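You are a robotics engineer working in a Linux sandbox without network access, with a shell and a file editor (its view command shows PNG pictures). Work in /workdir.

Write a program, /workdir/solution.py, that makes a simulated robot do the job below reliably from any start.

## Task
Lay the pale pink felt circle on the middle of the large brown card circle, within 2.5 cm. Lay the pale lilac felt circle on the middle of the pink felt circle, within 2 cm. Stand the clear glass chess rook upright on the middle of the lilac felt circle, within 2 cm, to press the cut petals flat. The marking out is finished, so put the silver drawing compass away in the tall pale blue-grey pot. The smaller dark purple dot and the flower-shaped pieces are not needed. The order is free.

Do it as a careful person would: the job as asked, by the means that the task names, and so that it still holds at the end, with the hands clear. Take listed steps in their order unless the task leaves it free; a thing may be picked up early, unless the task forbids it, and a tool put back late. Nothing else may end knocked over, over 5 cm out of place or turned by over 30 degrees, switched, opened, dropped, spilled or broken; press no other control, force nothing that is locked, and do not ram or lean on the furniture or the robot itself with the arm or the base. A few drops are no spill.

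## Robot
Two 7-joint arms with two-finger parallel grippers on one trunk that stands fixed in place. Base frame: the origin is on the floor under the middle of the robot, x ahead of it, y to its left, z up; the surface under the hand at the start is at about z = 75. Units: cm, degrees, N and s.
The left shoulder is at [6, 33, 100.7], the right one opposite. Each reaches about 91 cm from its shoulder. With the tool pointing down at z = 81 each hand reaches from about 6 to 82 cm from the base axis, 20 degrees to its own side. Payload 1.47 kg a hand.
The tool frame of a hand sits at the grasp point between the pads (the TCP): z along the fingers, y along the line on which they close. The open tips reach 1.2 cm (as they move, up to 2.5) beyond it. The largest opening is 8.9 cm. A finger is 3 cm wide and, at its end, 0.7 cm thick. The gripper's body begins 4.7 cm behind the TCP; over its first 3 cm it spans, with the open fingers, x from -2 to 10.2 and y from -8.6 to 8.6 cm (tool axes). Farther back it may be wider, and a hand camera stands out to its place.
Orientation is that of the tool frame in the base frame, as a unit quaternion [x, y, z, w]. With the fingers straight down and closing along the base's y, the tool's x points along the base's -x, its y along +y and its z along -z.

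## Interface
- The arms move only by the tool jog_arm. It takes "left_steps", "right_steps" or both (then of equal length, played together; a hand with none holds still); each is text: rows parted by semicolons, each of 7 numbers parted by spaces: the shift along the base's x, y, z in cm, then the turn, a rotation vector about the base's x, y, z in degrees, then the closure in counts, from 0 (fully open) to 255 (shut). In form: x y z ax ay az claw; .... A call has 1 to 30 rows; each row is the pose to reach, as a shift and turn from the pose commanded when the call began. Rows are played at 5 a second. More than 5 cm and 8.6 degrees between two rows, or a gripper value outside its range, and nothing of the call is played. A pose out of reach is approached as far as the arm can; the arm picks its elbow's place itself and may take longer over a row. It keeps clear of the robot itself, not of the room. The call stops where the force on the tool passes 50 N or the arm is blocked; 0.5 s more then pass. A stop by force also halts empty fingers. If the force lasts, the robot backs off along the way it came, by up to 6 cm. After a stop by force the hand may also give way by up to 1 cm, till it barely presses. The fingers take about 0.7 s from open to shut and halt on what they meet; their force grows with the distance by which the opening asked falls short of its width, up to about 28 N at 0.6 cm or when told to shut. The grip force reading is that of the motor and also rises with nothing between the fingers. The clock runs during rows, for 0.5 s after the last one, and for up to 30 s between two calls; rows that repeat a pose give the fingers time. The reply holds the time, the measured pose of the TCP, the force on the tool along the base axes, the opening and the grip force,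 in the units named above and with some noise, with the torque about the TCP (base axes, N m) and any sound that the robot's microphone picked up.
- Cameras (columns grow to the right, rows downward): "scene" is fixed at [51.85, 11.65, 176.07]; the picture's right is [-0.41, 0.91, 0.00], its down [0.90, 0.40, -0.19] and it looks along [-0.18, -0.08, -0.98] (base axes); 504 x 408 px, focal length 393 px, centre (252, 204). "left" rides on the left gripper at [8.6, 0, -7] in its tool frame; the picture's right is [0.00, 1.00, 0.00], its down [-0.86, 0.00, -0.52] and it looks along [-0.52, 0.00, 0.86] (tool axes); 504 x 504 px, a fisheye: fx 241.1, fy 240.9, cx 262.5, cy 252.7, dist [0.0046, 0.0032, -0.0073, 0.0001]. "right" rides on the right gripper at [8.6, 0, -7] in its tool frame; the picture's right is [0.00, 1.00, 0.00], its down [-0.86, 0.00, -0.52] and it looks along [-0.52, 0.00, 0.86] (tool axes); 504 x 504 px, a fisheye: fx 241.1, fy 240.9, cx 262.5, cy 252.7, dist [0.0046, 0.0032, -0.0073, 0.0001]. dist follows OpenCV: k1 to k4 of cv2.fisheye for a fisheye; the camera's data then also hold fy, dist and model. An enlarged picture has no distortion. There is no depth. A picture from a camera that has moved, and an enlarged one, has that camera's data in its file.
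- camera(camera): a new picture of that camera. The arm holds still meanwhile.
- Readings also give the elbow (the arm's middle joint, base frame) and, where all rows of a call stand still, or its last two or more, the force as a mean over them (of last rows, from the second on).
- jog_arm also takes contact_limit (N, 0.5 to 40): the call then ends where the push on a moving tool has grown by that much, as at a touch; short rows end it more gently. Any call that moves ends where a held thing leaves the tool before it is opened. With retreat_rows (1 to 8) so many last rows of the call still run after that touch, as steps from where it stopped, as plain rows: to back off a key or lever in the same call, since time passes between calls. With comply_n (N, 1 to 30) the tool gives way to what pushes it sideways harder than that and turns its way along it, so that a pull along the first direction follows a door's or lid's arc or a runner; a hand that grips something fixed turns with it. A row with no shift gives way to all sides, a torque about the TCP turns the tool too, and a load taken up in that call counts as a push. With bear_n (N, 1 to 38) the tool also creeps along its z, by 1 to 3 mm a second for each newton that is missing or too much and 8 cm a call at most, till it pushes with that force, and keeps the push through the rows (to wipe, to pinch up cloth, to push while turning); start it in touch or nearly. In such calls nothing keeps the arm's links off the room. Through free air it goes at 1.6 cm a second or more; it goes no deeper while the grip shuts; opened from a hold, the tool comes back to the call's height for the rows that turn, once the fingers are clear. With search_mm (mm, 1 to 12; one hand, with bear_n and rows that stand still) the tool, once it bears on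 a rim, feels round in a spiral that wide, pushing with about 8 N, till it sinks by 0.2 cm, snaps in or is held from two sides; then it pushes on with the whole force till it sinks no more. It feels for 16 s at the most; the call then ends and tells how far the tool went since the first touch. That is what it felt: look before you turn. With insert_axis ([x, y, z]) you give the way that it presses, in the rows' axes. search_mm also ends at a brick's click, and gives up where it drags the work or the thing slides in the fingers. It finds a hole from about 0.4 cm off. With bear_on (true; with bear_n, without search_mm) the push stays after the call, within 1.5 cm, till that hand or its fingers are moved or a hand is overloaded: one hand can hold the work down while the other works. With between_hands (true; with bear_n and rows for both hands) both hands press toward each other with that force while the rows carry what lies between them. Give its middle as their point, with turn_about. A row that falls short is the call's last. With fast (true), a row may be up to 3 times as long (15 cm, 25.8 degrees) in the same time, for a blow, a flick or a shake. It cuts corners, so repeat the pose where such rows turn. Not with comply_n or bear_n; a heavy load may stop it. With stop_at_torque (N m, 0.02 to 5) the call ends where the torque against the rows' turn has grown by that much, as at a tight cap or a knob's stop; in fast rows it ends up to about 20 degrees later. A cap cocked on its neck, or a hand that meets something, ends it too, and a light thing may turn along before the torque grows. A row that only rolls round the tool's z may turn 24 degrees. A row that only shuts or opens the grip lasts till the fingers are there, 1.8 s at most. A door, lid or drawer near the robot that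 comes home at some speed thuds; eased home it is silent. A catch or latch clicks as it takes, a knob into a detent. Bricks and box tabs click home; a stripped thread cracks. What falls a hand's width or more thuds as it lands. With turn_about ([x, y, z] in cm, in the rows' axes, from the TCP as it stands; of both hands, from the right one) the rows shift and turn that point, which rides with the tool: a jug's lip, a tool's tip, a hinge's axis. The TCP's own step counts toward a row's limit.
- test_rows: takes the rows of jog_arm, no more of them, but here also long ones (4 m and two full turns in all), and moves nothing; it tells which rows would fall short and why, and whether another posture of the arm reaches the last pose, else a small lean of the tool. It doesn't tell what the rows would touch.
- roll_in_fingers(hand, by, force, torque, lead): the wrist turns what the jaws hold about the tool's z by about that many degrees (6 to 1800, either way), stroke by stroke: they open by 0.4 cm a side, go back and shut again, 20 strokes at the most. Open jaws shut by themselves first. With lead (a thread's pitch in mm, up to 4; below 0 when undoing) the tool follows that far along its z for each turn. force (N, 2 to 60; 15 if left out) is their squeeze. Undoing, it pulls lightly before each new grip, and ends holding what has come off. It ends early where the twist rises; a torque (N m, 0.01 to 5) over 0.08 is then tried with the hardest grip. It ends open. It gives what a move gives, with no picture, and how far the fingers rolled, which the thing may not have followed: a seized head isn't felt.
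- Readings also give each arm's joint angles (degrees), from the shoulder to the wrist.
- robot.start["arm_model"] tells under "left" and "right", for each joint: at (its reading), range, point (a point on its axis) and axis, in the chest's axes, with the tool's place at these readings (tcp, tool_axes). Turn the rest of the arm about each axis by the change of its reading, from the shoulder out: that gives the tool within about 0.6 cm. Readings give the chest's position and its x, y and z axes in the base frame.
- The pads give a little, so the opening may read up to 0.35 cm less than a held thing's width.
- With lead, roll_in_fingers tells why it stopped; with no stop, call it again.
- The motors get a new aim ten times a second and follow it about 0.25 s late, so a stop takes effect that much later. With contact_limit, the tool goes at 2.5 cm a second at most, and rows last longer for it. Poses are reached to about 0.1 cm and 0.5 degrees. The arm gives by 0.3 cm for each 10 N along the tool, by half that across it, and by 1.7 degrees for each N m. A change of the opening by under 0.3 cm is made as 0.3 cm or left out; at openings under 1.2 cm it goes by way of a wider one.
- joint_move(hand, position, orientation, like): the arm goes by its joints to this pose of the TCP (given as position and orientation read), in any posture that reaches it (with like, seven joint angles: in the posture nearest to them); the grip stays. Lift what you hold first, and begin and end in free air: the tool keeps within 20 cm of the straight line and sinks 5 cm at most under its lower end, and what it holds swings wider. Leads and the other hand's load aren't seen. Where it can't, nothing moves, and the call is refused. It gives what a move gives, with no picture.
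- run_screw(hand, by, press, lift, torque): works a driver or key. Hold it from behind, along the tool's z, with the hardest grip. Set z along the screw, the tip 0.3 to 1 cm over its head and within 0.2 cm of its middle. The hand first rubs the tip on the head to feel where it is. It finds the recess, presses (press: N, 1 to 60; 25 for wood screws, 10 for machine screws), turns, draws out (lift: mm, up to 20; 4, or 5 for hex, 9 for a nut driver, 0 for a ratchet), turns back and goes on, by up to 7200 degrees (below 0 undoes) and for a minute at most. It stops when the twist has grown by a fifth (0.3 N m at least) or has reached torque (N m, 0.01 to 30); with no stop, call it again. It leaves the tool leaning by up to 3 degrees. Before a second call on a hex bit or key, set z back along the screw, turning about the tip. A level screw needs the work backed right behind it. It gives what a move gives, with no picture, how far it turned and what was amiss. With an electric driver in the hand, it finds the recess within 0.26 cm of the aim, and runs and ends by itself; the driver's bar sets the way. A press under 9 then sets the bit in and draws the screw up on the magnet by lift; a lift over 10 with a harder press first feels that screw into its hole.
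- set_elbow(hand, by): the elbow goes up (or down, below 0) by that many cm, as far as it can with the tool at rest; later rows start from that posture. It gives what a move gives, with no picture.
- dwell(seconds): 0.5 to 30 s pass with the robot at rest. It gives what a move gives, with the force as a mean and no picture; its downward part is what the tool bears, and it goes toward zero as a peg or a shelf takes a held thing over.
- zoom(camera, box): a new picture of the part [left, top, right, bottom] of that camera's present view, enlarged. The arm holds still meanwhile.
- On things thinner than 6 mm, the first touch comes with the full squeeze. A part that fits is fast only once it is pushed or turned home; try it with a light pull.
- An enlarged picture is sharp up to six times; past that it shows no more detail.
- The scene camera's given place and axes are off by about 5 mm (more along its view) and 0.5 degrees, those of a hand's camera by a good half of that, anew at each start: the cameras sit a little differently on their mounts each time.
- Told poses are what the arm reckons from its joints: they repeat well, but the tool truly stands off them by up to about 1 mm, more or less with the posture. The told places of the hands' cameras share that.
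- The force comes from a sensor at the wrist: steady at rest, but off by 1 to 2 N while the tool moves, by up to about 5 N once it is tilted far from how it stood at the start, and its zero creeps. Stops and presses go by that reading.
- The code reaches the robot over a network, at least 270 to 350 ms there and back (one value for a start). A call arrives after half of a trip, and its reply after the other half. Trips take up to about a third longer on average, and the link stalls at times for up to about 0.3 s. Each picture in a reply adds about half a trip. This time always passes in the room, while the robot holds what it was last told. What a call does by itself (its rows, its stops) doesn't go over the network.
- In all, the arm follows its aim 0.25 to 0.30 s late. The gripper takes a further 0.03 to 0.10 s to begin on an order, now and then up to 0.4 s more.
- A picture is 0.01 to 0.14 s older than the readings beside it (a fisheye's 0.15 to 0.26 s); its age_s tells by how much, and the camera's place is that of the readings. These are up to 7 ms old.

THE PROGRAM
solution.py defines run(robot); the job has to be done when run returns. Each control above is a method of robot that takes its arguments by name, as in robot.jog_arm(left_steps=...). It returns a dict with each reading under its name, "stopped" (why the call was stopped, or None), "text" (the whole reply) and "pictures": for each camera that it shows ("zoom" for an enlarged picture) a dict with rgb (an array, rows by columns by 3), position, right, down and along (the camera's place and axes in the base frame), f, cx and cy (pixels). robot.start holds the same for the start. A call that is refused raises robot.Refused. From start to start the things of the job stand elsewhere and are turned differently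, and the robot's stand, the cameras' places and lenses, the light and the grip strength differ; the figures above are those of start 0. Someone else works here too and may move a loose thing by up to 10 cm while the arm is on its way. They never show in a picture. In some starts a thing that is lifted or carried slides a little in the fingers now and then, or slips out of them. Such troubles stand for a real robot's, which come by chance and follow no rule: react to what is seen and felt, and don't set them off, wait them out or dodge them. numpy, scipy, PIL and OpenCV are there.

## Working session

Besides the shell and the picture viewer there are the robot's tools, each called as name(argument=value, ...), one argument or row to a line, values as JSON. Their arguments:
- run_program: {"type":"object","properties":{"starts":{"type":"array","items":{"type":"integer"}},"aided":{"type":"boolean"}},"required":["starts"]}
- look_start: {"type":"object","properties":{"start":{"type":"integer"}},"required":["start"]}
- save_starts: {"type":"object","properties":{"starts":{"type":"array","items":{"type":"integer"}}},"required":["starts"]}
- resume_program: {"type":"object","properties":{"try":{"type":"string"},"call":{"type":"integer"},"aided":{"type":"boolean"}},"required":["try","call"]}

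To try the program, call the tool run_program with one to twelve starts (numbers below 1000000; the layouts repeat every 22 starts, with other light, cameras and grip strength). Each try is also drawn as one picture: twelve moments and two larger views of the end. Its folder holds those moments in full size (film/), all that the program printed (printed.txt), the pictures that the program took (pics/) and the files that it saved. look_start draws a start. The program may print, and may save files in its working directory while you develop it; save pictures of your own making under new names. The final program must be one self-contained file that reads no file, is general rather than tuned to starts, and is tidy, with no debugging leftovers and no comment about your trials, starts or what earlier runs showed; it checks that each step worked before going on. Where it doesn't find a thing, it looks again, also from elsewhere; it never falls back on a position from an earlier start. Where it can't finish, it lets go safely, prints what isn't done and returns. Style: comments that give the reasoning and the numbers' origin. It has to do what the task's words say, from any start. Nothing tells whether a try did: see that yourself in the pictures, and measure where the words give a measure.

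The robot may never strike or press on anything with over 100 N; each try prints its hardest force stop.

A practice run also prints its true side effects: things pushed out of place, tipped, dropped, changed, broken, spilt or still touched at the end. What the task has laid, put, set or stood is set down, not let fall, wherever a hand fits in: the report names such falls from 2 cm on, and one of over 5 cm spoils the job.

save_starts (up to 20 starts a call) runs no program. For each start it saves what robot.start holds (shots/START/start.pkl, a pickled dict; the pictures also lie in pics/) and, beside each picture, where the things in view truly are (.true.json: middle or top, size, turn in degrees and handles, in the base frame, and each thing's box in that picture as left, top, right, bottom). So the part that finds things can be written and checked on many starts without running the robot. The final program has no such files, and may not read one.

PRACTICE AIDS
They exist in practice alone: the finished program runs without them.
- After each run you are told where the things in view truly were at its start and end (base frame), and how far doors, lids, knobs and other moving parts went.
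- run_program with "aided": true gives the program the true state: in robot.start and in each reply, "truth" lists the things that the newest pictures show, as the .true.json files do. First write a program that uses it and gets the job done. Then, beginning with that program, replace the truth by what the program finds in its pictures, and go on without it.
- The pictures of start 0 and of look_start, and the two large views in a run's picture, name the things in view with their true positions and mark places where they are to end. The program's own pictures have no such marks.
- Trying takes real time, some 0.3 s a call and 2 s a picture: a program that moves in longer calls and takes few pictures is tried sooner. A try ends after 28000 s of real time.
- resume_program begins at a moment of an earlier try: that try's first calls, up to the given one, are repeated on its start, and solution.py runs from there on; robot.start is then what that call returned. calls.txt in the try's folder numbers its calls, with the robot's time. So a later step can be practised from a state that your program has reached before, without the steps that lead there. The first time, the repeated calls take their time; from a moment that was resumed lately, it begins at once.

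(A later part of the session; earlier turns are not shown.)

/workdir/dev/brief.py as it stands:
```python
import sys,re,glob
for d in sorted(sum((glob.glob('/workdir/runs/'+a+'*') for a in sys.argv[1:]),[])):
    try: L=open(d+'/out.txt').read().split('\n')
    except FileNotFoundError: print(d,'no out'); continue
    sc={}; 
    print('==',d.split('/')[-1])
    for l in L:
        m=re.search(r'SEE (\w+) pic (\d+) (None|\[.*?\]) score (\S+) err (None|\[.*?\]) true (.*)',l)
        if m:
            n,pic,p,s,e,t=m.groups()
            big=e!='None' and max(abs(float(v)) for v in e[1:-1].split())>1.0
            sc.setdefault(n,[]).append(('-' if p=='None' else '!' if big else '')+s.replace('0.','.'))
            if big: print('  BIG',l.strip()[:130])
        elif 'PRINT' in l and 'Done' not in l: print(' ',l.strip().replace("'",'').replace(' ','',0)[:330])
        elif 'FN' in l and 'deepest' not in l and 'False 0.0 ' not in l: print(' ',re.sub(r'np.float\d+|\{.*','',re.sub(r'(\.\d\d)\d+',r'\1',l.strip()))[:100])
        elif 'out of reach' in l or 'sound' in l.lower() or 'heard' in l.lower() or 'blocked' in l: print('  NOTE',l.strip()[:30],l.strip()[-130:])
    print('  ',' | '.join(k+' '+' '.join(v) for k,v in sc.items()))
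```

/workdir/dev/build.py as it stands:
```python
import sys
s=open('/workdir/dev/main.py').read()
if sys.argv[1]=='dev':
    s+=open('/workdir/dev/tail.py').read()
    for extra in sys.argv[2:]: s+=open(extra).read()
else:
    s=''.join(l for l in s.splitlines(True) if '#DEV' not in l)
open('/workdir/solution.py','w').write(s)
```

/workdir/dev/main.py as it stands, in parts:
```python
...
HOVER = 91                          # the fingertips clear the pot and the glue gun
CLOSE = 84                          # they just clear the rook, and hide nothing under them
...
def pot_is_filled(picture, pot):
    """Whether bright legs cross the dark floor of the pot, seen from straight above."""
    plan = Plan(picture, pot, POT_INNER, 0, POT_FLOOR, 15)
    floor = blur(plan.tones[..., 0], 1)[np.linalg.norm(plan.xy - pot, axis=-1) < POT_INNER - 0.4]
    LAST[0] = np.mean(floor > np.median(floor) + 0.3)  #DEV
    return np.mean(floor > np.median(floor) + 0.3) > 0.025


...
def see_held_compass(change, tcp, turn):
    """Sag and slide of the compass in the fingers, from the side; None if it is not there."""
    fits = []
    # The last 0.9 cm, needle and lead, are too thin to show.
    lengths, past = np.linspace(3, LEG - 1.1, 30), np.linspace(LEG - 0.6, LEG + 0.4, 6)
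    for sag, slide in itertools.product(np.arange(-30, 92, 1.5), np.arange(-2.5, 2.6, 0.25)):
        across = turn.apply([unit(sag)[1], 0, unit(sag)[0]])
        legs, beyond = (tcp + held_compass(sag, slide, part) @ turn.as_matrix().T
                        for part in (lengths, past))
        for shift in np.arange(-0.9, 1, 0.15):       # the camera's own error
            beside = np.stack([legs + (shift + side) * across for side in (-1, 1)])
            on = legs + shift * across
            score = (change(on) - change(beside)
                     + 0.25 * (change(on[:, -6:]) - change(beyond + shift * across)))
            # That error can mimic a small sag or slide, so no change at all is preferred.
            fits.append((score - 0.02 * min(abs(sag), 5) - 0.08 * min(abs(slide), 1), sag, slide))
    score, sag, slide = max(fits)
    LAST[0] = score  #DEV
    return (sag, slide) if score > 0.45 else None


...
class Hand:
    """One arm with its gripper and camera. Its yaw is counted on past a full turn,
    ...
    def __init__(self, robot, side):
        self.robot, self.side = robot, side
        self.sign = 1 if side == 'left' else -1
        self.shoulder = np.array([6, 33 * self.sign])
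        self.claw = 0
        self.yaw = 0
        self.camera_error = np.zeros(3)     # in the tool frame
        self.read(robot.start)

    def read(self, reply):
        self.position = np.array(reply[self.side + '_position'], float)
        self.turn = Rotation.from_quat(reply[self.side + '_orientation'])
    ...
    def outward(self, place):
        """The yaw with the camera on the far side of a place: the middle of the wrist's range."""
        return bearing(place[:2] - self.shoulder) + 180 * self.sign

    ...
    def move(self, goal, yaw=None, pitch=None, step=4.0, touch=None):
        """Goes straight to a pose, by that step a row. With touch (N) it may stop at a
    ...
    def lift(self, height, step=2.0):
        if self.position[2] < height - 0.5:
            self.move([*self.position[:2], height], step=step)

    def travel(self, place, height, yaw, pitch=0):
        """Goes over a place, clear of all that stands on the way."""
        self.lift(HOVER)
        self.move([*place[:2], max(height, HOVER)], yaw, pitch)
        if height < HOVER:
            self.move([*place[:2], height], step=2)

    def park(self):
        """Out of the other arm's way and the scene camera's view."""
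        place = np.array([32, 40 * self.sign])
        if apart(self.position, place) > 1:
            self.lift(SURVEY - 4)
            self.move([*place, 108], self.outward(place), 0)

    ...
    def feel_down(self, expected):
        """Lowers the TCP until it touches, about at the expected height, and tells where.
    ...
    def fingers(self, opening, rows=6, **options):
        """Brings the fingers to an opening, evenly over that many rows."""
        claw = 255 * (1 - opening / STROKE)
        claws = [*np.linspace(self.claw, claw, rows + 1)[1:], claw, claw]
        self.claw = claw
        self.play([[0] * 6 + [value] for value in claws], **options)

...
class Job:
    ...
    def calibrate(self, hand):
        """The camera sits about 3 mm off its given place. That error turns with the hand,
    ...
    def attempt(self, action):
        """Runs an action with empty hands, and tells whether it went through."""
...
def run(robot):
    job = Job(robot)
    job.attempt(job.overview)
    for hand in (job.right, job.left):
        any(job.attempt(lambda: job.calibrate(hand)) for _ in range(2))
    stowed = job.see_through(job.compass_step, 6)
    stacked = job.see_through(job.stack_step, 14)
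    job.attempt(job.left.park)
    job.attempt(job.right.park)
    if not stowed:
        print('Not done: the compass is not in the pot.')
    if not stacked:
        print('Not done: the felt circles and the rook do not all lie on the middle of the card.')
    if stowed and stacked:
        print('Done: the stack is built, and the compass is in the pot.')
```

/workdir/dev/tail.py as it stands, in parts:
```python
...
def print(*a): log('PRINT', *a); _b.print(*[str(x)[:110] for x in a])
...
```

View /workdir/view/m.png

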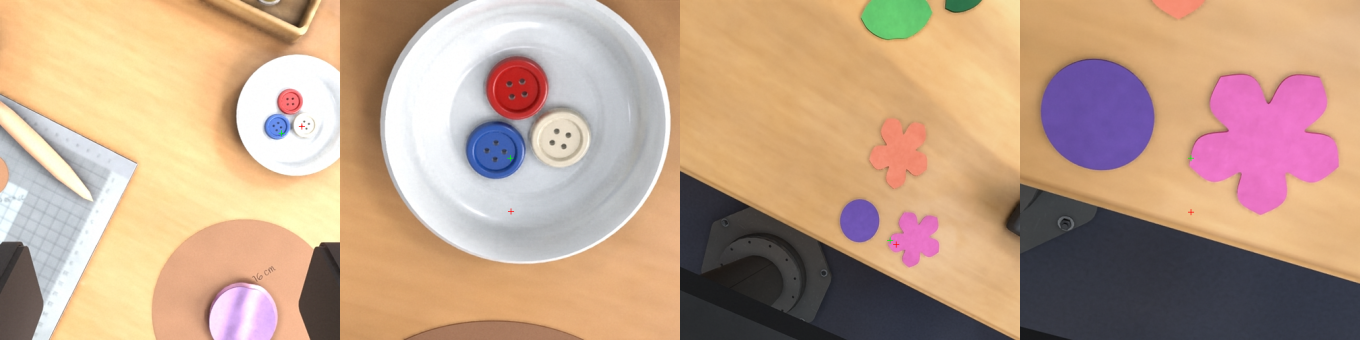

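```bash
cd /workdir; python3 - <<'E'
p='dev/main.py'; s=open(p).read()
def rep(a,b):
    global s
    assert s.count(a)==1,a
    s=s.replace(a,b)
rep('''    """Whether bright legs cross the dark floor of the pot, seen from straight above."""''',
'''    """Whether bright legs cross the dark floor of the pot, seen from straight above.
    The compass covers a tenth of it or more; the empty floor is evenly dark."""''')
rep('''    """Sag and slide of the compass in the fingers, from the side; None if it is not there."""''',
'''    """Sag and slide of the compass in the fingers, from the side; None if it is not there.
    Legs that are pressed together score over 0.6, and legs that are still apart under 0.4."""''')
rep('''    for hand in (job.right, job.left):
        any(job.attempt(lambda: job.calibrate(hand)) for _ in range(2))
    stowed''','''    for hand in (job.right, job.left):
        for _ in range(2):      # the job can be done without, only less exactly
            if job.attempt(lambda: job.calibrate(hand)):
                break
    # The compass takes one round and the stack three; the others are for mishaps.
    stowed''')
open(p,'w').write(s)
E
cat > dev/x4.py <<'E'

_run2 = run
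def run(robot):
    class Keep:
        Refused = robot.Refused
        start = robot.start
        def __getattr__(s, k):
            def f(**kw):
                r = getattr(robot, k)(**kw)
                if k == 'jog_arm': s.start = r
                return r
            return f
    R = Keep(); job = Job(R); job.right.park(); h = job.left
    tr = {t['name']: t for t in robot.start['truth']}
    pos = np.array(tr['glass chess rook']['centre'][:2])
    new = np.array([53, 29.5]) if pos[1] > 15 else np.array([65, 16.5])
    h.fingers(6, 1); h.travel(pos, CLOSE, h.outward(pos)); h.move([*pos, 80.6], step=.5); h.fingers(0, 8)
    h.move([*pos, 83], step=1); h.move([*new, 83], step=2); h.feel_down(80.7); h.fingers(5.5); h.lift(HOVER); h.park()
    Job.compass_step = lambda s: None
    _run2(R)
E
python3 dev/build.py dev /workdir/dev/x4.py
```

```text
(no output)
```

run_program(
  starts=[2011,2016],
  aided=true,
)

```text
start 2011: the program ran to its end; ended at 95 s after 71 calls; force stops 0; side effects: none; picture: runs/024_start2011/film.png
truly, at the start (base frame, cm): pink felt circle middle [39.9, -7.7, 75.1], its own corners [[37.8, -5.5, 75.1], [37.8, -9.7, 75.1], [42.0, -9.8, 75.1], [42.1, -5.6, 75.1]], 100% lying open; large card circle middle [59.0, -6.0, 75.0], its own corners [[53.3, -0.3, 75.0], [53.3, -11.7, 75.0], [64.7, -11.7, 75.0], [64.7, -0.3, 75.0]], 100% lying open; lilac felt circle middle [40.0, -14.5, 75.1], its own corners [[37.9, -12.4, 75.1], [37.9, -16.6, 75.1], [42.1, -16.6, 75.1], [42.1, -12.4, 75.1]], 100% lying open; glass chess rook middle [48.2, 21.4, 77.8], turned -171.0 degrees; drawing compass middle [42.0, 2.8, 75.4], turned 8.0 degrees; pencil pot middle [69.3, 31.0, 79.7], turned -175.0 degrees; lilac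 felt sheet middle [41.4, 36.4, 75.4], its own corners [[31.8, 47.4, 75.3], [29.7, 25.8, 75.1], [50.6, 23.3, 75.4], [49.8, 49.8, 75.4]], 100% lying open; small white felt dot middle [46.5, -8.5, 75.1], its own corners [[45.1, -7.1, 75.1], [45.1, -9.9, 75.1], [47.9, -9.9, 75.1], [47.9, -7.1, 75.1]], 100% lying open; compass leg middle [43.6, -0.5, 75.3], turned to 48.1 degrees (shut 8.0, open 90.0); cutting mat middle [49.6, 30.6, 75.1], turned -90.0 degrees; light felt leaf middle [46.5, -17.1, 75.1], its own corners [[45.2, -14.6, 75.1], [45.8, -18.4, 75.1], [47.8, -19.5, 75.1], [47.2, -15.6, 75.1]], 100% lying open; short pencil middle [54.5, 34.5, 75.7], turned -78.0 degrees; medium card circle middle [55.5, 24.3, 75.3], its own corners [[53.3, 26.5, 75.3], [53.3, 22.2, 75.3], [57.7, 22.2, 75.3], [57.7, 26.5, 75.3]], 100% lying open; dark felt leaf middle [51.2, -21.6, 75.1], its own corners [[48.5, -20.2, 75.1], [49.6, -22.3, 75.1], [53.5, -22.8, 75.1], [52.4, -20.7, 75.1]], 100% lying open; pink felt sheet middle [42.2, 47.8, 75.4], its own corners [[30.8, 56.0, 75.1], [29.6, 42.8, 75.1], [49.0, 35.4, 75.5], [52.0, 62.1, 75.2]], 100% lying open; glue gun switch middle [40.0, -38.0, 87.6], slid to 0.0 (shut 0.0, open 1.2)
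truly, at the end (base frame, cm): pink felt circle middle [39.9, -7.7, 75.1], its own corners [[37.8, -5.5, 75.1], [37.8, -9.7, 75.1], [42.0, -9.8, 75.1], [42.1, -5.6, 75.1]], 100% lying open; large card circle middle [59.0, -6.0, 75.0], its own corners [[53.3, -0.3, 75.0], [53.3, -11.7, 75.0], [64.7, -11.7, 75.0], [64.7, -0.3, 75.0]], 100% lying open; lilac felt circle middle [40.0, -14.5, 75.1], its own corners [[37.9, -12.4, 75.1], [37.9, -16.6, 75.1], [42.1, -16.6, 75.1], [42.1, -12.4, 75.1]], 100% lying open; glass chess rook middle [53.1, 29.4, 77.8], turned -171.0 degrees; drawing compass middle [42.0, 2.8, 75.4], turned 8.0 degrees; pencil pot middle [69.3, 31.0, 79.7], turned -175.0 degrees; glue gun switch middle [40.0, -38.0, 87.6], slid to 0.0 (shut 0.0, open 1.2); coral felt flower middle [38.8, -21.8, 75.1], its own corners [[37.1, -19.5, 75.1], [36.0, -22.7, 75.1], [41.6, -22.7, 75.1], [40.5, -19.5, 75.1]], 100% lying open; small purple felt dot middle [32.0, -21.0, 75.1], its own corners [[30.6, -19.6, 75.1], [30.6, -22.4, 75.1], [33.4, -22.4, 75.1], [33.4, -19.6, 75.1]], 100% lying open; glue gun trigger middle [40.0, -36.2, 82.1], slid to -0.0 (shut 0.0, open 1.2); pink felt flower middle [33.0, -27.0, 75.1], its own corners [[31.3, -24.7, 75.1], [30.2, -27.9, 75.1], [35.8, -27.9, 75.1], [34.7, -24.7, 75.1]], 100% lying open; light felt leaf middle [46.5, -17.1, 75.1], its own corners [[45.2, -14.6, 75.1], [45.8, -18.4, 75.1], [47.8, -19.5, 75.1], [47.2, -15.6, 75.1]], 100% lying open; cordless glue gun middle [40.0, -35.9, 81.1], turned -90.0 degrees; small white felt dot middle [46.5, -8.5, 75.1], its own corners [[45.1, -7.1, 75.1], [45.1, -9.9, 75.1], [47.9, -9.9, 75.1], [47.9, -7.1, 75.1]], 100% lying open; dark felt leaf middle [51.2, -21.6, 75.1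], its own corners [[48.5, -20.2, 75.1], [49.6, -22.3, 75.1], [53.5, -22.8, 75.1], [52.4, -20.7, 75.1]], 100% lying open; compass leg middle [43.6, -0.5, 75.3], turned to 48.1 degrees (shut 8.0, open 90.0)
truly, parts that move: compass leg turns from 8 (shut) to 90 (open) degrees: 48.1 at the start, 48.1 to 48.1 on the way, 48.1 at the end; glue gun switch slides from 0 (shut) to 12 (open) mm: 0 at the start, 0 to 0 on the way, 0 at the end; glue stick slides from 0 (shut) to 68 (open) mm: 0 at the start, 0 to 0 on the way, 0 at the end; glue gun trigger slides from 0 (shut) to 12 (open) mm: -0 at the start, -0 to -0 on the way, -0 at the end
Trouble: the right hand cannot reach [ 37. -10.  95.]
Trouble: the right hand cannot reach [ 37. -10.  95.]
Trouble: the right hand cannot reach [ 32 -40 108]
Trouble: the right hand cannot reach [ 32 -40 108]
Trouble: the right hand cannot reach [56. -7. 95.]
Trouble: the right hand cannot reach [56. -7. 95.]
Trouble: the right hand cannot reach [56. -7. 95.]
Trouble: the right hand cannot reach [56. -7. 95.]
Trouble: the right hand cannot reach [56. -7. 95.]
Trouble: the right hand cannot reach [56. -7. 95.]
Trouble: the right hand cannot reach [56. -7. 95.]
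Trouble: the right hand cannot reach [56. -7. 95.]
Trouble: the right hand cannot reach [56. -7. 95.]
Trouble: the right hand cannot reach [56. -7. 95.]
Trouble: the right hand cannot reach [56. -7. 95.]
Trouble: the right hand cannot reach [56. -7. 95.]
Trouble: the right hand cannot reach [56. -7. 95.]
Trouble: the right hand cannot reach [56. -7. 95.]
Trouble: the right hand cannot reach [56. -7. 95.]
Trouble: the right hand cannot reach [ 32 -40 108]
Not done: the felt circles and the rook do not all lie on the middle of the card.

start 2016: the program ran to its end; ended at 94 s after 71 calls; force stops 0; side effects: none; picture: runs/024_start2016/film.png
truly, at the start (base frame, cm): pink felt circle middle [50.0, -7.5, 75.1], its own corners [[47.9, -5.4, 75.1], [47.9, -9.6, 75.1], [52.1, -9.6, 75.1], [52.1, -5.4, 75.1]], 100% lying open; large card circle middle [69.0, -6.0, 75.0], its own corners [[63.3, -0.3, 75.0], [63.3, -11.7, 75.0], [74.7, -11.7, 75.0], [74.7, -0.3, 75.0]], 100% lying open; lilac felt circle middle [50.0, -14.5, 75.1], its own corners [[47.9, -12.4, 75.1], [47.9, -16.6, 75.1], [52.1, -16.6, 75.1], [52.1, -12.4, 75.1]], 100% lying open; glass chess rook middle [61.2, 9.2, 77.8], turned 160.0 degrees; drawing compass middle [55.1, 0.0, 75.4], turned 26.0 degrees; pencil pot middle [73.7, 28.6, 79.9], turned 175.0 degrees; lilac felt sheet middle [51.4, 36.4, 75.4], its own corners [[41.8, 47.4, 75.3], [39.7, 25.8, 75.1], [60.6, 23.3, 75.4], [59.8, 49.8, 75.4]], 100% lying open; small purple felt dot middle [42.0, -21.0, 75.1], its own corners [[40.6, -19.6, 75.1], [40.6, -22.4, 75.1], [43.4, -22.4, 75.1], [43.4, -19.6, 75.1]], 100% lying open; glue gun switch middle [50.0, -38.0, 87.6], slid to 0.0 (shut 0.0, open 1.2);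 cutting mat middle [59.6, 30.6, 75.1], turned -90.0 degrees; coral felt flower middle [48.8, -21.8, 75.1], its own corners [[47.1, -19.5, 75.1], [46.0, -22.7, 75.1], [51.6, -22.7, 75.1], [50.5, -19.5, 75.1]], 100% lying open; pink felt flower middle [43.0, -27.0, 75.1], its own corners [[41.3, -24.7, 75.1], [40.2, -27.9, 75.1], [45.8, -27.9, 75.1], [44.7, -24.7, 75.1]], 100% lying open; small white felt dot middle [56.5, -8.5, 75.1], its own corners [[55.1, -7.1, 75.1], [55.1, -9.9, 75.1], [57.9, -9.9, 75.1], [57.9, -7.1, 75.1]], 100% lying open; medium card circle middle [65.5, 24.3, 75.3], its own corners [[63.3, 26.5, 75.3], [63.3, 22.2, 75.3], [67.7, 22.2, 75.3], [67.7, 26.5, 75.3]], 100% lying open; glue gun trigger middle [50.0, -36.2, 82.1], slid to -0.0 (shut 0.0, open 1.2); light felt leaf middle [56.5, -17.0, 75.1], its own corners [[55.2, -14.5, 75.1], [55.8, -18.4, 75.1], [57.8, -19.5, 75.1], [57.2, -15.6, 75.1]], 100% lying open
truly, at the end (base frame, cm): pink felt circle middle [50.0, -7.5, 75.1], its own corners [[47.9, -5.4, 75.1], [47.9, -9.6, 75.1], [52.1, -9.6, 75.1], [52.1, -5.4, 75.1]], 100% lying open; large card circle middle [69.0, -6.0, 75.0], its own corners [[63.3, -0.3, 75.0], [63.3, -11.7, 75.0], [74.7, -11.7, 75.0], [74.7, -0.3, 75.0]], 100% lying open; lilac felt circle middle [50.0, -14.5, 75.1], its own corners [[47.9, -12.4, 75.1], [47.9, -16.6, 75.1], [52.1, -16.6, 75.1], [52.1, -12.4, 75.1]], 100% lying open; glass chess rook middle [65.0, 16.4, 77.8], turned 159.0 degrees; drawing compass middle [55.1, 0.0, 75.4], turned 26.0 degrees; pencil pot middle [73.7, 28.6, 79.9], turned 175.0 degrees; glue gun switch middle [50.0, -38.0, 87.6], slid to 0.0 (shut 0.0, open 1.2); small purple felt dot middle [42.0, -21.0, 75.1], its own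 corners [[40.6, -19.6, 75.1], [40.6, -22.4, 75.1], [43.4, -22.4, 75.1], [43.4, -19.6, 75.1]], 100% lying open; glue gun trigger middle [50.0, -36.2, 82.1], slid to -0.0 (shut 0.0, open 1.2); pink felt flower middle [43.0, -27.0, 75.1], its own corners [[41.3, -24.7, 75.1], [40.2, -27.9, 75.1], [45.8, -27.9, 75.1], [44.7, -24.7, 75.1]], 100% lying open; coral felt flower middle [48.8, -21.8, 75.1], its own corners [[47.1, -19.5, 75.1], [46.0, -22.7, 75.1], [51.6, -22.7, 75.1], [50.5, -19.5, 75.1]], 100% lying open; cordless glue gun middle [50.0, -35.9, 81.1], turned -90.0 degrees; light felt leaf middle [56.5, -17.0, 75.1], its own corners [[55.2, -14.5, 75.1], [55.8, -18.4, 75.1], [57.8, -19.5, 75.1], [57.2, -15.6, 75.1]], 100% lying open; glue stick middle [50.0, -44.6, 85.7], slid to 0.0 (shut 0.0, open 6.8); small white felt dot middle [56.5, -8.5, 75.1], its own corners [[55.1, -7.1, 75.1], [55.1, -9.9, 75.1], [57.9, -9.9, 75.1], [57.9, -7.1, 75.1]], 100% lying open; dark felt leaf middle [61.2, -21.6, 75.1], its own corners [[58.5, -20.2, 75.1], [59.6, -22.3, 75.1], [63.5, -22.8, 75.1], [62.4, -20.7, 75.1]], 100% lying open
truly, parts that move: glue gun switch slides from 0 (shut) to 12 (open) mm: 0 at the start, 0 to 0 on the way, 0 at the end; glue gun trigger slides from 0 (shut) to 12 (open) mm: -0 at the start, -0 to -0 on the way, -0 at the end; glue stick slides from 0 (shut) to 68 (open) mm: 0 at the start, 0 to 0 on the way, 0 at the end; work light switch turns from -14 (shut) to 14 (open) degrees: 14 at the start, 14 to 14 on the way, 14 at the end; compass leg turns from 8 (shut) to 90 (open) degrees: 48.1 at the start, 48.1 to 48.1 on the way, 48.1 at the end
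Trouble: the right hand cannot reach [46. -9. 95.]
Trouble: the right hand cannot reach [46. -9. 95.]
Trouble: the right hand cannot reach [ 32 -40 108]
Trouble: the right hand cannot reach [ 32 -40 108]
Trouble: the right hand cannot reach [65. -7. 95.]
Trouble: the right hand cannot reach [65. -7. 95.]
Trouble: the right hand cannot reach [65. -7. 95.]
Trouble: the right hand cannot reach [65. -7. 95.]
Trouble: the right hand cannot reach [65. -7. 95.]
Trouble: the right hand cannot reach [65. -7. 95.]
Trouble: the right hand cannot reach [65. -7. 95.]
Trouble: the right hand cannot reach [65. -7. 95.]
Trouble: the right hand cannot reach [65. -7. 95.]
Trouble: the right hand cannot reach [65. -7. 95.]
Trouble: the right hand cannot reach [65. -7. 95.]
Trouble: the right hand cannot reach [65. -7. 95.]
Trouble: the right hand cannot reach [65. -7. 95.]
Trouble: the right hand cannot reach [65. -7. 95.]
Trouble: the right hand cannot reach [65. -7. 95.]
Trouble: the right hand cannot reach [ 32 -40 108]
Not done: the felt circles and the rook do not all lie on the middle of the card.
```

```bash
cd /workdir; python3 dev/brief.py 024 | cut -c1-420
```

```text
== 024_start2011
  NOTE 49    #3 r [ 35.9 -19.   98.6]  of reach, approached as far as the arm can: row 8 (row 8: the arm would meet the robot's body; short by 0.5 cm and 5.0 degrees)"]
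  NOTE 50    #5 r [ 35.9 -19.   98.6]  of reach, approached as far as the arm can: row 1 (row 1: the arm would meet the robot's body; short by 0.8 cm and 7.0 degrees)"]
  50 PRINT Trouble: the right hand cannot reach [ 37. -10.  95.]
  NOTE 52    #6 r [ 35.9 -19.   98.6]  of reach, approached as far as the arm can: row 1 (row 1: the arm would meet the robot's body; short by 0.8 cm and 7.0 degrees)"]
  NOTE 53    #8 r [ 35.9 -19.   98.6]  of reach, approached as far as the arm can: row 1 (row 1: the arm would meet the robot's body; short by 0.8 cm and 7.0 degrees)"]
  53 PRINT Trouble: the right hand cannot reach [ 37. -10.  95.]
  NOTE 54    #9 r [ 35.9 -19.   98.6]  of reach, approached as far as the arm can: row 1 (row 1: the arm would meet the robot's body; short by 1.1 cm and 7.0 degrees)"]
  54 PRINT Trouble: the right hand cannot reach [ 32 -40 108]
  NOTE 55    #10 r [ 35.9 -19.   98.6  of reach, approached as far as the arm can: row 1 (row 1: the arm would meet the robot's body; short by 1.2 cm and 7.0 degrees)"]
  55 PRINT Trouble: the right hand cannot reach [ 32 -40 108]
  NOTE 56    #11 r [ 35.9 -19.   98.6  of reach, approached as far as the arm can: row 1 (row 1: the arm would meet the robot's body; short by 1.7 cm and 7.0 degrees)"]
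  NOTE 58    #13 r [ 35.9 -19.   98.6  of reach, approached as far as the arm can: row 1 (row 1: the arm would meet the robot's body; short by 1.7 cm and 7.0 degrees)"]
  58 PRINT Trouble: the right hand cannot reach [56. -7. 95.]
  NOTE 59    #14 r [ 35.9 -19.   98.6  of reach, approached as far as the arm can: row 1 (row 1: the arm would meet the robot's body; short by 1.7 cm and 7.0 degrees)"]
  NOTE 60    #16 r [ 35.9 -19.   98.6  of reach, approached as far as the arm can: row 1 (row 1: the arm would meet the robot's body; short by 1.7 cm and 7.0 degrees)"]
  60 PRINT Trouble: the right hand cannot reach [56. -7. 95.]
  NOTE 61    #17 r [ 35.9 -19.   98.6  of reach, approached as far as the arm can: row 1 (row 1: the arm would meet the robot's body; short by 1.7 cm and 7.0 degrees)"]
  NOTE 63    #19 r [ 35.9 -19.   98.6  of reach, approached as far as the arm can: row 1 (row 1: the arm would meet the robot's body; short by 1.7 cm and 7.0 degrees)"]
  63 PRINT Trouble: the right hand cannot reach [56. -7. 95.]
  NOTE 64    #20 r [ 35.9 -19.   98.6  of reach, approached as far as the arm can: row 1 (row 1: the arm would meet the robot's body; short by 1.7 cm and 7.0 degrees)"]
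  NOTE 65    #22 r [ 35.9 -19.   98.6  of reach, approached as far as the arm can: row 1 (row 1: the arm would meet the robot's body; short by 1.7 cm and 7.0 degrees)"]
  65 PRINT Trouble: the right hand cannot reach [56. -7. 95.]
  NOTE 66    #23 r [ 35.9 -19.   98.6  of reach, approached as far as the arm can: row 1 (row 1: the arm would meet the robot's body; short by 1.7 cm and 7.0 degrees)"]
  NOTE 68    #25 r [ 35.9 -19.   98.6  of reach, approached as far as the arm can: row 1 (row 1: the arm would meet the robot's body; short by 1.7 cm and 7.0 degrees)"]
  68 PRINT Trouble: the right hand cannot reach [56. -7. 95.]
  NOTE 69    #26 r [ 35.9 -19.   98.6  of reach, approached as far as the arm can: row 1 (row 1: the arm would meet the robot's body; short by 1.7 cm and 7.0 degrees)"]
  NOTE 70    #28 r [ 35.9 -19.   98.6  of reach, approached as far as the arm can: row 1 (row 1: the arm would meet the robot's body; short by 1.7 cm and 7.0 degrees)"]
  70 PRINT Trouble: the right hand cannot reach [56. -7. 95.]
  NOTE 71    #29 r [ 35.9 -19.   98.6  of reach, approached as far as the arm can: row 1 (row 1: the arm would meet the robot's body; short by 1.7 cm and 7.0 degrees)"]
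  NOTE 73    #31 r [ 35.9 -19.   98.6  of reach, approached as far as the arm can: row 1 (row 1: the arm would meet the robot's body; short by 1.7 cm and 7.0 degrees)"]
  73 PRINT Trouble: the right hand cannot reach [56. -7. 95.]
  NOTE 74    #32 r [ 35.9 -19.   98.6  of reach, approached as far as the arm can: row 1 (row 1: the arm would meet the robot's body; short by 1.7 cm and 7.0 degrees)"]
  NOTE 76    #34 r [ 35.9 -19.   98.6  of reach, approached as far as the arm can: row 1 (row 1: the arm would meet the robot's body; short by 1.7 cm and 7.0 degrees)"]
  76 PRINT Trouble: the right hand cannot reach [56. -7. 95.]
  NOTE 77    #35 r [ 35.9 -19.   98.6  of reach, approached as far as the arm can: row 1 (row 1: the arm would meet the robot's body; short by 1.7 cm and 7.0 degrees)"]
  NOTE 78    #37 r [ 35.9 -19.   98.6  of reach, approached as far as the arm can: row 1 (row 1: the arm would meet the robot's body; short by 1.7 cm and 7.0 degrees)"]
  78 PRINT Trouble: the right hand cannot reach [56. -7. 95.]
  NOTE 79    #38 r [ 35.9 -19.   98.6  of reach, approached as far as the arm can: row 1 (row 1: the arm would meet the robot's body; short by 1.7 cm and 7.0 degrees)"]
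  NOTE 81    #40 r [ 35.9 -19.   98.6  of reach, approached as far as the arm can: row 1 (row 1: the arm would meet the robot's body; short by 1.7 cm and 7.0 degrees)"]
  81 PRINT Trouble: the right hand cannot reach [56. -7. 95.]
  NOTE 82    #41 r [ 35.9 -19.   98.6  of reach, approached as far as the arm can: row 1 (row 1: the arm would meet the robot's body; short by 1.7 cm and 7.0 degrees)"]
  NOTE 83    #43 r [ 35.9 -19.   98.6  of reach, approached as far as the arm can: row 1 (row 1: the arm would meet the robot's body; short by 1.7 cm and 7.0 degrees)"]
  83 PRINT Trouble: the right hand cannot reach [56. -7. 95.]
  NOTE 84    #44 r [ 35.9 -19.   98.6  of reach, approached as far as the arm can: row 1 (row 1: the arm would meet the robot's body; short by 1.7 cm and 7.0 degrees)"]
  NOTE 86    #46 r [ 35.9 -19.   98.6  of reach, approached as far as the arm can: row 1 (row 1: the arm would meet the robot's body; short by 1.7 cm and 7.0 degrees)"]
  86 PRINT Trouble: the right hand cannot reach [56. -7. 95.]
  NOTE 87    #47 r [ 35.9 -19.   98.6  of reach, approached as far as the arm can: row 1 (row 1: the arm would meet the robot's body; short by 1.7 cm and 7.0 degrees)"]
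  NOTE 88    #49 r [ 35.9 -19.   98.6  of reach, approached as far as the arm can: row 1 (row 1: the arm would meet the robot's body; short by 1.7 cm and 7.0 degrees)"]
  88 PRINT Trouble: the right hand cannot reach [56. -7. 95.]
  NOTE 89    #50 r [ 35.9 -19.   98.6  of reach, approached as far as the arm can: row 1 (row 1: the arm would meet the robot's body; short by 1.7 cm and 7.0 degrees)"]
  NOTE 91    #52 r [ 35.9 -19.   98.6  of reach, approached as far as the arm can: row 1 (row 1: the arm would meet the robot's body; short by 1.7 cm and 7.0 degrees)"]
  91 PRINT Trouble: the right hand cannot reach [56. -7. 95.]
  NOTE 92    #53 r [ 35.9 -19.   98.6  of reach, approached as far as the arm can: row 1 (row 1: the arm would meet the robot's body; short by 1.7 cm and 7.0 degrees)"]
  NOTE 93    #55 r [ 35.9 -19.   98.6  of reach, approached as far as the arm can: row 1 (row 1: the arm would meet the robot's body; short by 1.7 cm and 7.0 degrees)"]
  93 PRINT Trouble: the right hand cannot reach [56. -7. 95.]
  NOTE 94    #56 r [ 35.9 -19.   98.6  of reach, approached as far as the arm can: row 1 (row 1: the arm would meet the robot's body; short by 1.2 cm and 7.0 degrees)"]
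  94 PRINT Trouble: the right hand cannot reach [ 32 -40 108]
  94 PRINT Not done: the felt circles and the rook do not all lie on the middle of the card.
   pink .89 .87 | card .74 .74 .74 .74 .74 .74 .74 .74 .74 .74 .74 .74 .73 .74 .74
== 024_start2016
  NOTE 49    #3 r [ 41.8 -19.9  99. ]  of reach, approached as far as the arm can: row 8 (row 8: the arm would meet the robot's body; short by 1.0 cm and 9.0 degrees)"]
  NOTE 50    #5 r [ 41.7 -19.8  99.1] ach, approached as far as the arm can: row 1 (row 1: joint 7 at its end (1 is at the shoulder); short by 0.9 cm and 7.0 degrees)']
  50 PRINT Trouble: the right hand cannot reach [46. -9. 95.]
  NOTE 51    #6 r [ 41.7 -19.8  99.1]  of reach, approached as far as the arm can: row 1 (row 1: the arm would meet the robot's body; short by 0.8 cm and 7.0 degrees)"]
  NOTE 53    #8 r [ 41.7 -19.8  99.1] ach, approached as far as the arm can: row 1 (row 1: joint 7 at its end (1 is at the shoulder); short by 0.9 cm and 7.0 degrees)']
  53 PRINT Trouble: the right hand cannot reach [46. -9. 95.]
  NOTE 54    #9 r [ 41.7 -19.8  99.1]  of reach, approached as far as the arm can: row 1 (row 1: the arm would meet the robot's body; short by 1.1 cm and 7.0 degrees)"]
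  54 PRINT Trouble: the right hand cannot reach [ 32 -40 108]
  NOTE 55    #10 r [ 41.7 -19.8  99.1  of reach, approached as far as the arm can: row 1 (row 1: the arm would meet the robot's body; short by 1.1 cm and 7.0 degrees)"]
  55 PRINT Trouble: the right hand cannot reach [ 32 -40 108]
  NOTE 56    #11 r [ 41.7 -19.8  99.1 ach, approached as far as the arm can: row 1 (row 1: joint 7 at its end (1 is at the shoulder); short by 1.8 cm and 7.0 degrees)']
  NOTE 57    #13 r [ 41.7 -19.8  99.1 ach, approached as far as the arm can: row 1 (row 1: joint 7 at its end (1 is at the shoulder); short by 1.8 cm and 7.0 degrees)']
  57 PRINT Trouble: the right hand cannot reach [65. -7. 95.]
  NOTE 58    #14 r [ 41.7 -19.8  99.1 ach, approached as far as the arm can: row 1 (row 1: joint 7 at its end (1 is at the shoulder); short by 1.8 cm and 7.0 degrees)']
  NOTE 60    #16 r [ 41.7 -19.8  99.1 ach, approached as far as the arm can: row 1 (row 1: joint 7 at its end (1 is at the shoulder); short by 1.8 cm and 7.0 degrees)']
  60 PRINT Trouble: the right hand cannot reach [65. -7. 95.]
  NOTE 61    #17 r [ 41.7 -19.8  99.1 ach, approached as far as the arm can: row 1 (row 1: joint 7 at its end (1 is at the shoulder); short by 1.8 cm and 7.0 degrees)']
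  NOTE 62    #19 r [ 41.7 -19.8  99.1 ach, approached as far as the arm can: row 1 (row 1: joint 7 at its end (1 is at the shoulder); short by 1.8 cm and 7.0 degrees)']
  62 PRINT Trouble: the right hand cannot reach [65. -7. 95.]
  NOTE 64    #20 r [ 41.7 -19.8  99.1 ach, approached as far as the arm can: row 1 (row 1: joint 7 at its end (1 is at the shoulder); short by 1.8 cm and 7.0 degrees)']
  NOTE 65    #22 r [ 41.7 -19.8  99.1 ach, approached as far as the arm can: row 1 (row 1: joint 7 at its end (1 is at the shoulder); short by 1.8 cm and 7.0 degrees)']
  65 PRINT Trouble: the right hand cannot reach [65. -7. 95.]
  NOTE 66    #23 r [ 41.7 -19.8  99.1 ach, approached as far as the arm can: row 1 (row 1: joint 7 at its end (1 is at the shoulder); short by 1.8 cm and 7.0 degrees)']
  NOTE 68    #25 r [ 41.7 -19.8  99.1 ach, approached as far as the arm can: row 1 (row 1: joint 7 at its end (1 is at the shoulder); short by 1.8 cm and 7.0 degrees)']
  68 PRINT Trouble: the right hand cannot reach [65. -7. 95.]
  NOTE 69    #26 r [ 41.7 -19.8  99.1 ach, approached as far as the arm can: row 1 (row 1: joint 7 at its end (1 is at the shoulder); short by 1.8 cm and 7.0 degrees)']
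  NOTE 70    #28 r [ 41.7 -19.8  99.1 ach, approached as far as the arm can: row 1 (row 1: joint 7 at its end (1 is at the shoulder); short by 1.8 cm and 7.0 degrees)']
  70 PRINT Trouble: the right hand cannot reach [65. -7. 95.]
  NOTE 71    #29 r [ 41.7 -19.8  99.1 ach, approached as far as the arm can: row 1 (row 1: joint 7 at its end (1 is at the shoulder); short by 1.8 cm and 7.0 degrees)']
  NOTE 73    #31 r [ 41.7 -19.8  99.1 ach, approached as far as the arm can: row 1 (row 1: joint 7 at its end (1 is at the shoulder); short by 1.8 cm and 7.0 degrees)']
  73 PRINT Trouble: the right hand cannot reach [65. -7. 95.]
  NOTE 74    #32 r [ 41.7 -19.8  99.1 ach, approached as far as the arm can: row 1 (row 1: joint 7 at its end (1 is at the shoulder); short by 1.8 cm and 7.0 degrees)']
  NOTE 75    #34 r [ 41.7 -19.8  99.1 ach, approached as far as the arm can: row 1 (row 1: joint 7 at its end (1 is at the shoulder); short by 1.8 cm and 7.0 degrees)']
  75 PRINT Trouble: the right hand cannot reach [65. -7. 95.]
  NOTE 76    #35 r [ 41.7 -19.8  99.1 ach, approached as far as the arm can: row 1 (row 1: joint 7 at its end (1 is at the shoulder); short by 1.8 cm and 7.0 degrees)']
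  NOTE 78    #37 r [ 41.7 -19.8  99.1 ach, approached as far as the arm can: row 1 (row 1: joint 7 at its end (1 is at the shoulder); short by 1.8 cm and 7.0 degrees)']
  78 PRINT Trouble: the right hand cannot reach [65. -7. 95.]
  NOTE 79    #38 r [ 41.7 -19.8  99.1 ach, approached as far as the arm can: row 1 (row 1: joint 7 at its end (1 is at the shoulder); short by 1.8 cm and 7.0 degrees)']
  NOTE 80    #40 r [ 41.7 -19.8  99.1 ach, approached as far as the arm can: row 1 (row 1: joint 7 at its end (1 is at the shoulder); short by 1.8 cm and 7.0 degrees)']
  80 PRINT Trouble: the right hand cannot reach [65. -7. 95.]
  NOTE 81    #41 r [ 41.7 -19.8  99.1 ach, approached as far as the arm can: row 1 (row 1: joint 7 at its end (1 is at the shoulder); short by 1.8 cm and 7.0 degrees)']
  NOTE 83    #43 r [ 41.7 -19.8  99.1 ach, approached as far as the arm can: row 1 (row 1: joint 7 at its end (1 is at the shoulder); short by 1.8 cm and 7.0 degrees)']
  83 PRINT Trouble: the right hand cannot reach [65. -7. 95.]
  NOTE 84    #44 r [ 41.7 -19.8  99.1 ach, approached as far as the arm can: row 1 (row 1: joint 7 at its end (1 is at the shoulder); short by 1.8 cm and 7.0 degrees)']
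  NOTE 85    #46 r [ 41.7 -19.8  99.1 ach, approached as far as the arm can: row 1 (row 1: joint 7 at its end (1 is at the shoulder); short by 1.8 cm and 7.0 degrees)']
  85 PRINT Trouble: the right hand cannot reach [65. -7. 95.]
  NOTE 86    #47 r [ 41.7 -19.8  99.1 ach, approached as far as the arm can: row 1 (row 1: joint 7 at its end (1 is at the shoulder); short by 1.8 cm and 7.0 degrees)']
  NOTE 88    #49 r [ 41.7 -19.8  99.1 ach, approached as far as the arm can: row 1 (row 1: joint 7 at its end (1 is at the shoulder); short by 1.8 cm and 7.0 degrees)']
  88 PRINT Trouble: the right hand cannot reach [65. -7. 95.]
  NOTE 89    #50 r [ 41.7 -19.8  99.1 ach, approached as far as the arm can: row 1 (row 1: joint 7 at its end (1 is at the shoulder); short by 1.8 cm and 7.0 degrees)']
  NOTE 90    #52 r [ 41.7 -19.8  99.1 ach, approached as far as the arm can: row 1 (row 1: joint 7 at its end (1 is at the shoulder); short by 1.8 cm and 7.0 degrees)']
  90 PRINT Trouble: the right hand cannot reach [65. -7. 95.]
  NOTE 92    #53 r [ 41.7 -19.8  99.1 ach, approached as far as the arm can: row 1 (row 1: joint 7 at its end (1 is at the shoulder); short by 1.8 cm and 7.0 degrees)']
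  NOTE 93    #55 r [ 41.7 -19.8  99.1 ach, approached as far as the arm can: row 1 (row 1: joint 7 at its end (1 is at the shoulder); short by 1.8 cm and 7.0 degrees)']
  93 PRINT Trouble: the right hand cannot reach [65. -7. 95.]
  NOTE 94    #56 r [ 41.7 -19.8  99.1  of reach, approached as far as the arm can: row 1 (row 1: the arm would meet the robot's body; short by 1.1 cm and 7.0 degrees)"]
  94 PRINT Trouble: the right hand cannot reach [ 32 -40 108]
  94 PRINT Not done: the felt circles and the rook do not all lie on the middle of the card.
   pink .95 .95 | card .64 .64 .63 .63 .64 .63 .63 .63 .63 .64 .63 .64 .63 .62 .65
```

```bash
cd /workdir; python3 - <<'E'
p='dev/main.py'; s=open(p).read()
def rep(a,b):
    global s
    assert s.count(a)==1,a
    s=s.replace(a,b)
rep('''        self.yaw = 0
        self.camera_error = np.zeros(3)     # in the tool frame
''','''        self.camera_error = np.zeros(3)     # in the tool frame
        # The last joint tells roughly how far the wrist is rolled from the middle of its range.
        self.yaw = (self.outward(robot.start[side + '_position'])
                    + self.sign * robot.start[side + '_joint angles'][-1])
''')
open(p,'w').write(s)
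p='dev/brief.py'; s=open(p).read()
s=s.replace("sc={}; ","sc={}; n_=[0]\n    def print(*a):\n        n_[0]+=1\n        if n_[0]<12 or a[0]=='  ': __builtins__.print(*a)")
open(p,'w').write(s)
E
cd dev; python3 - <<'E'
import main as M, os
from common import *
class R: pass
o=[]
for s in sorted(map(int,os.listdir('/workdir/shots'))):
    r=R(); r.start=start(s)
    for side in ('left','right'):
        h=M.Hand(r,side); o.append((round(h.yaw),round(h.outward(h.position)+h.sign*r.start[side+'_joint angles'][-1]),round(h.pitch)))
print(np.min(o,0),np.max(o,0))
E
cd ..; python3 dev/build.py dev /workdir/dev/x4.py
```

```text
[  0 -30   0] [ 0 35  0]
```

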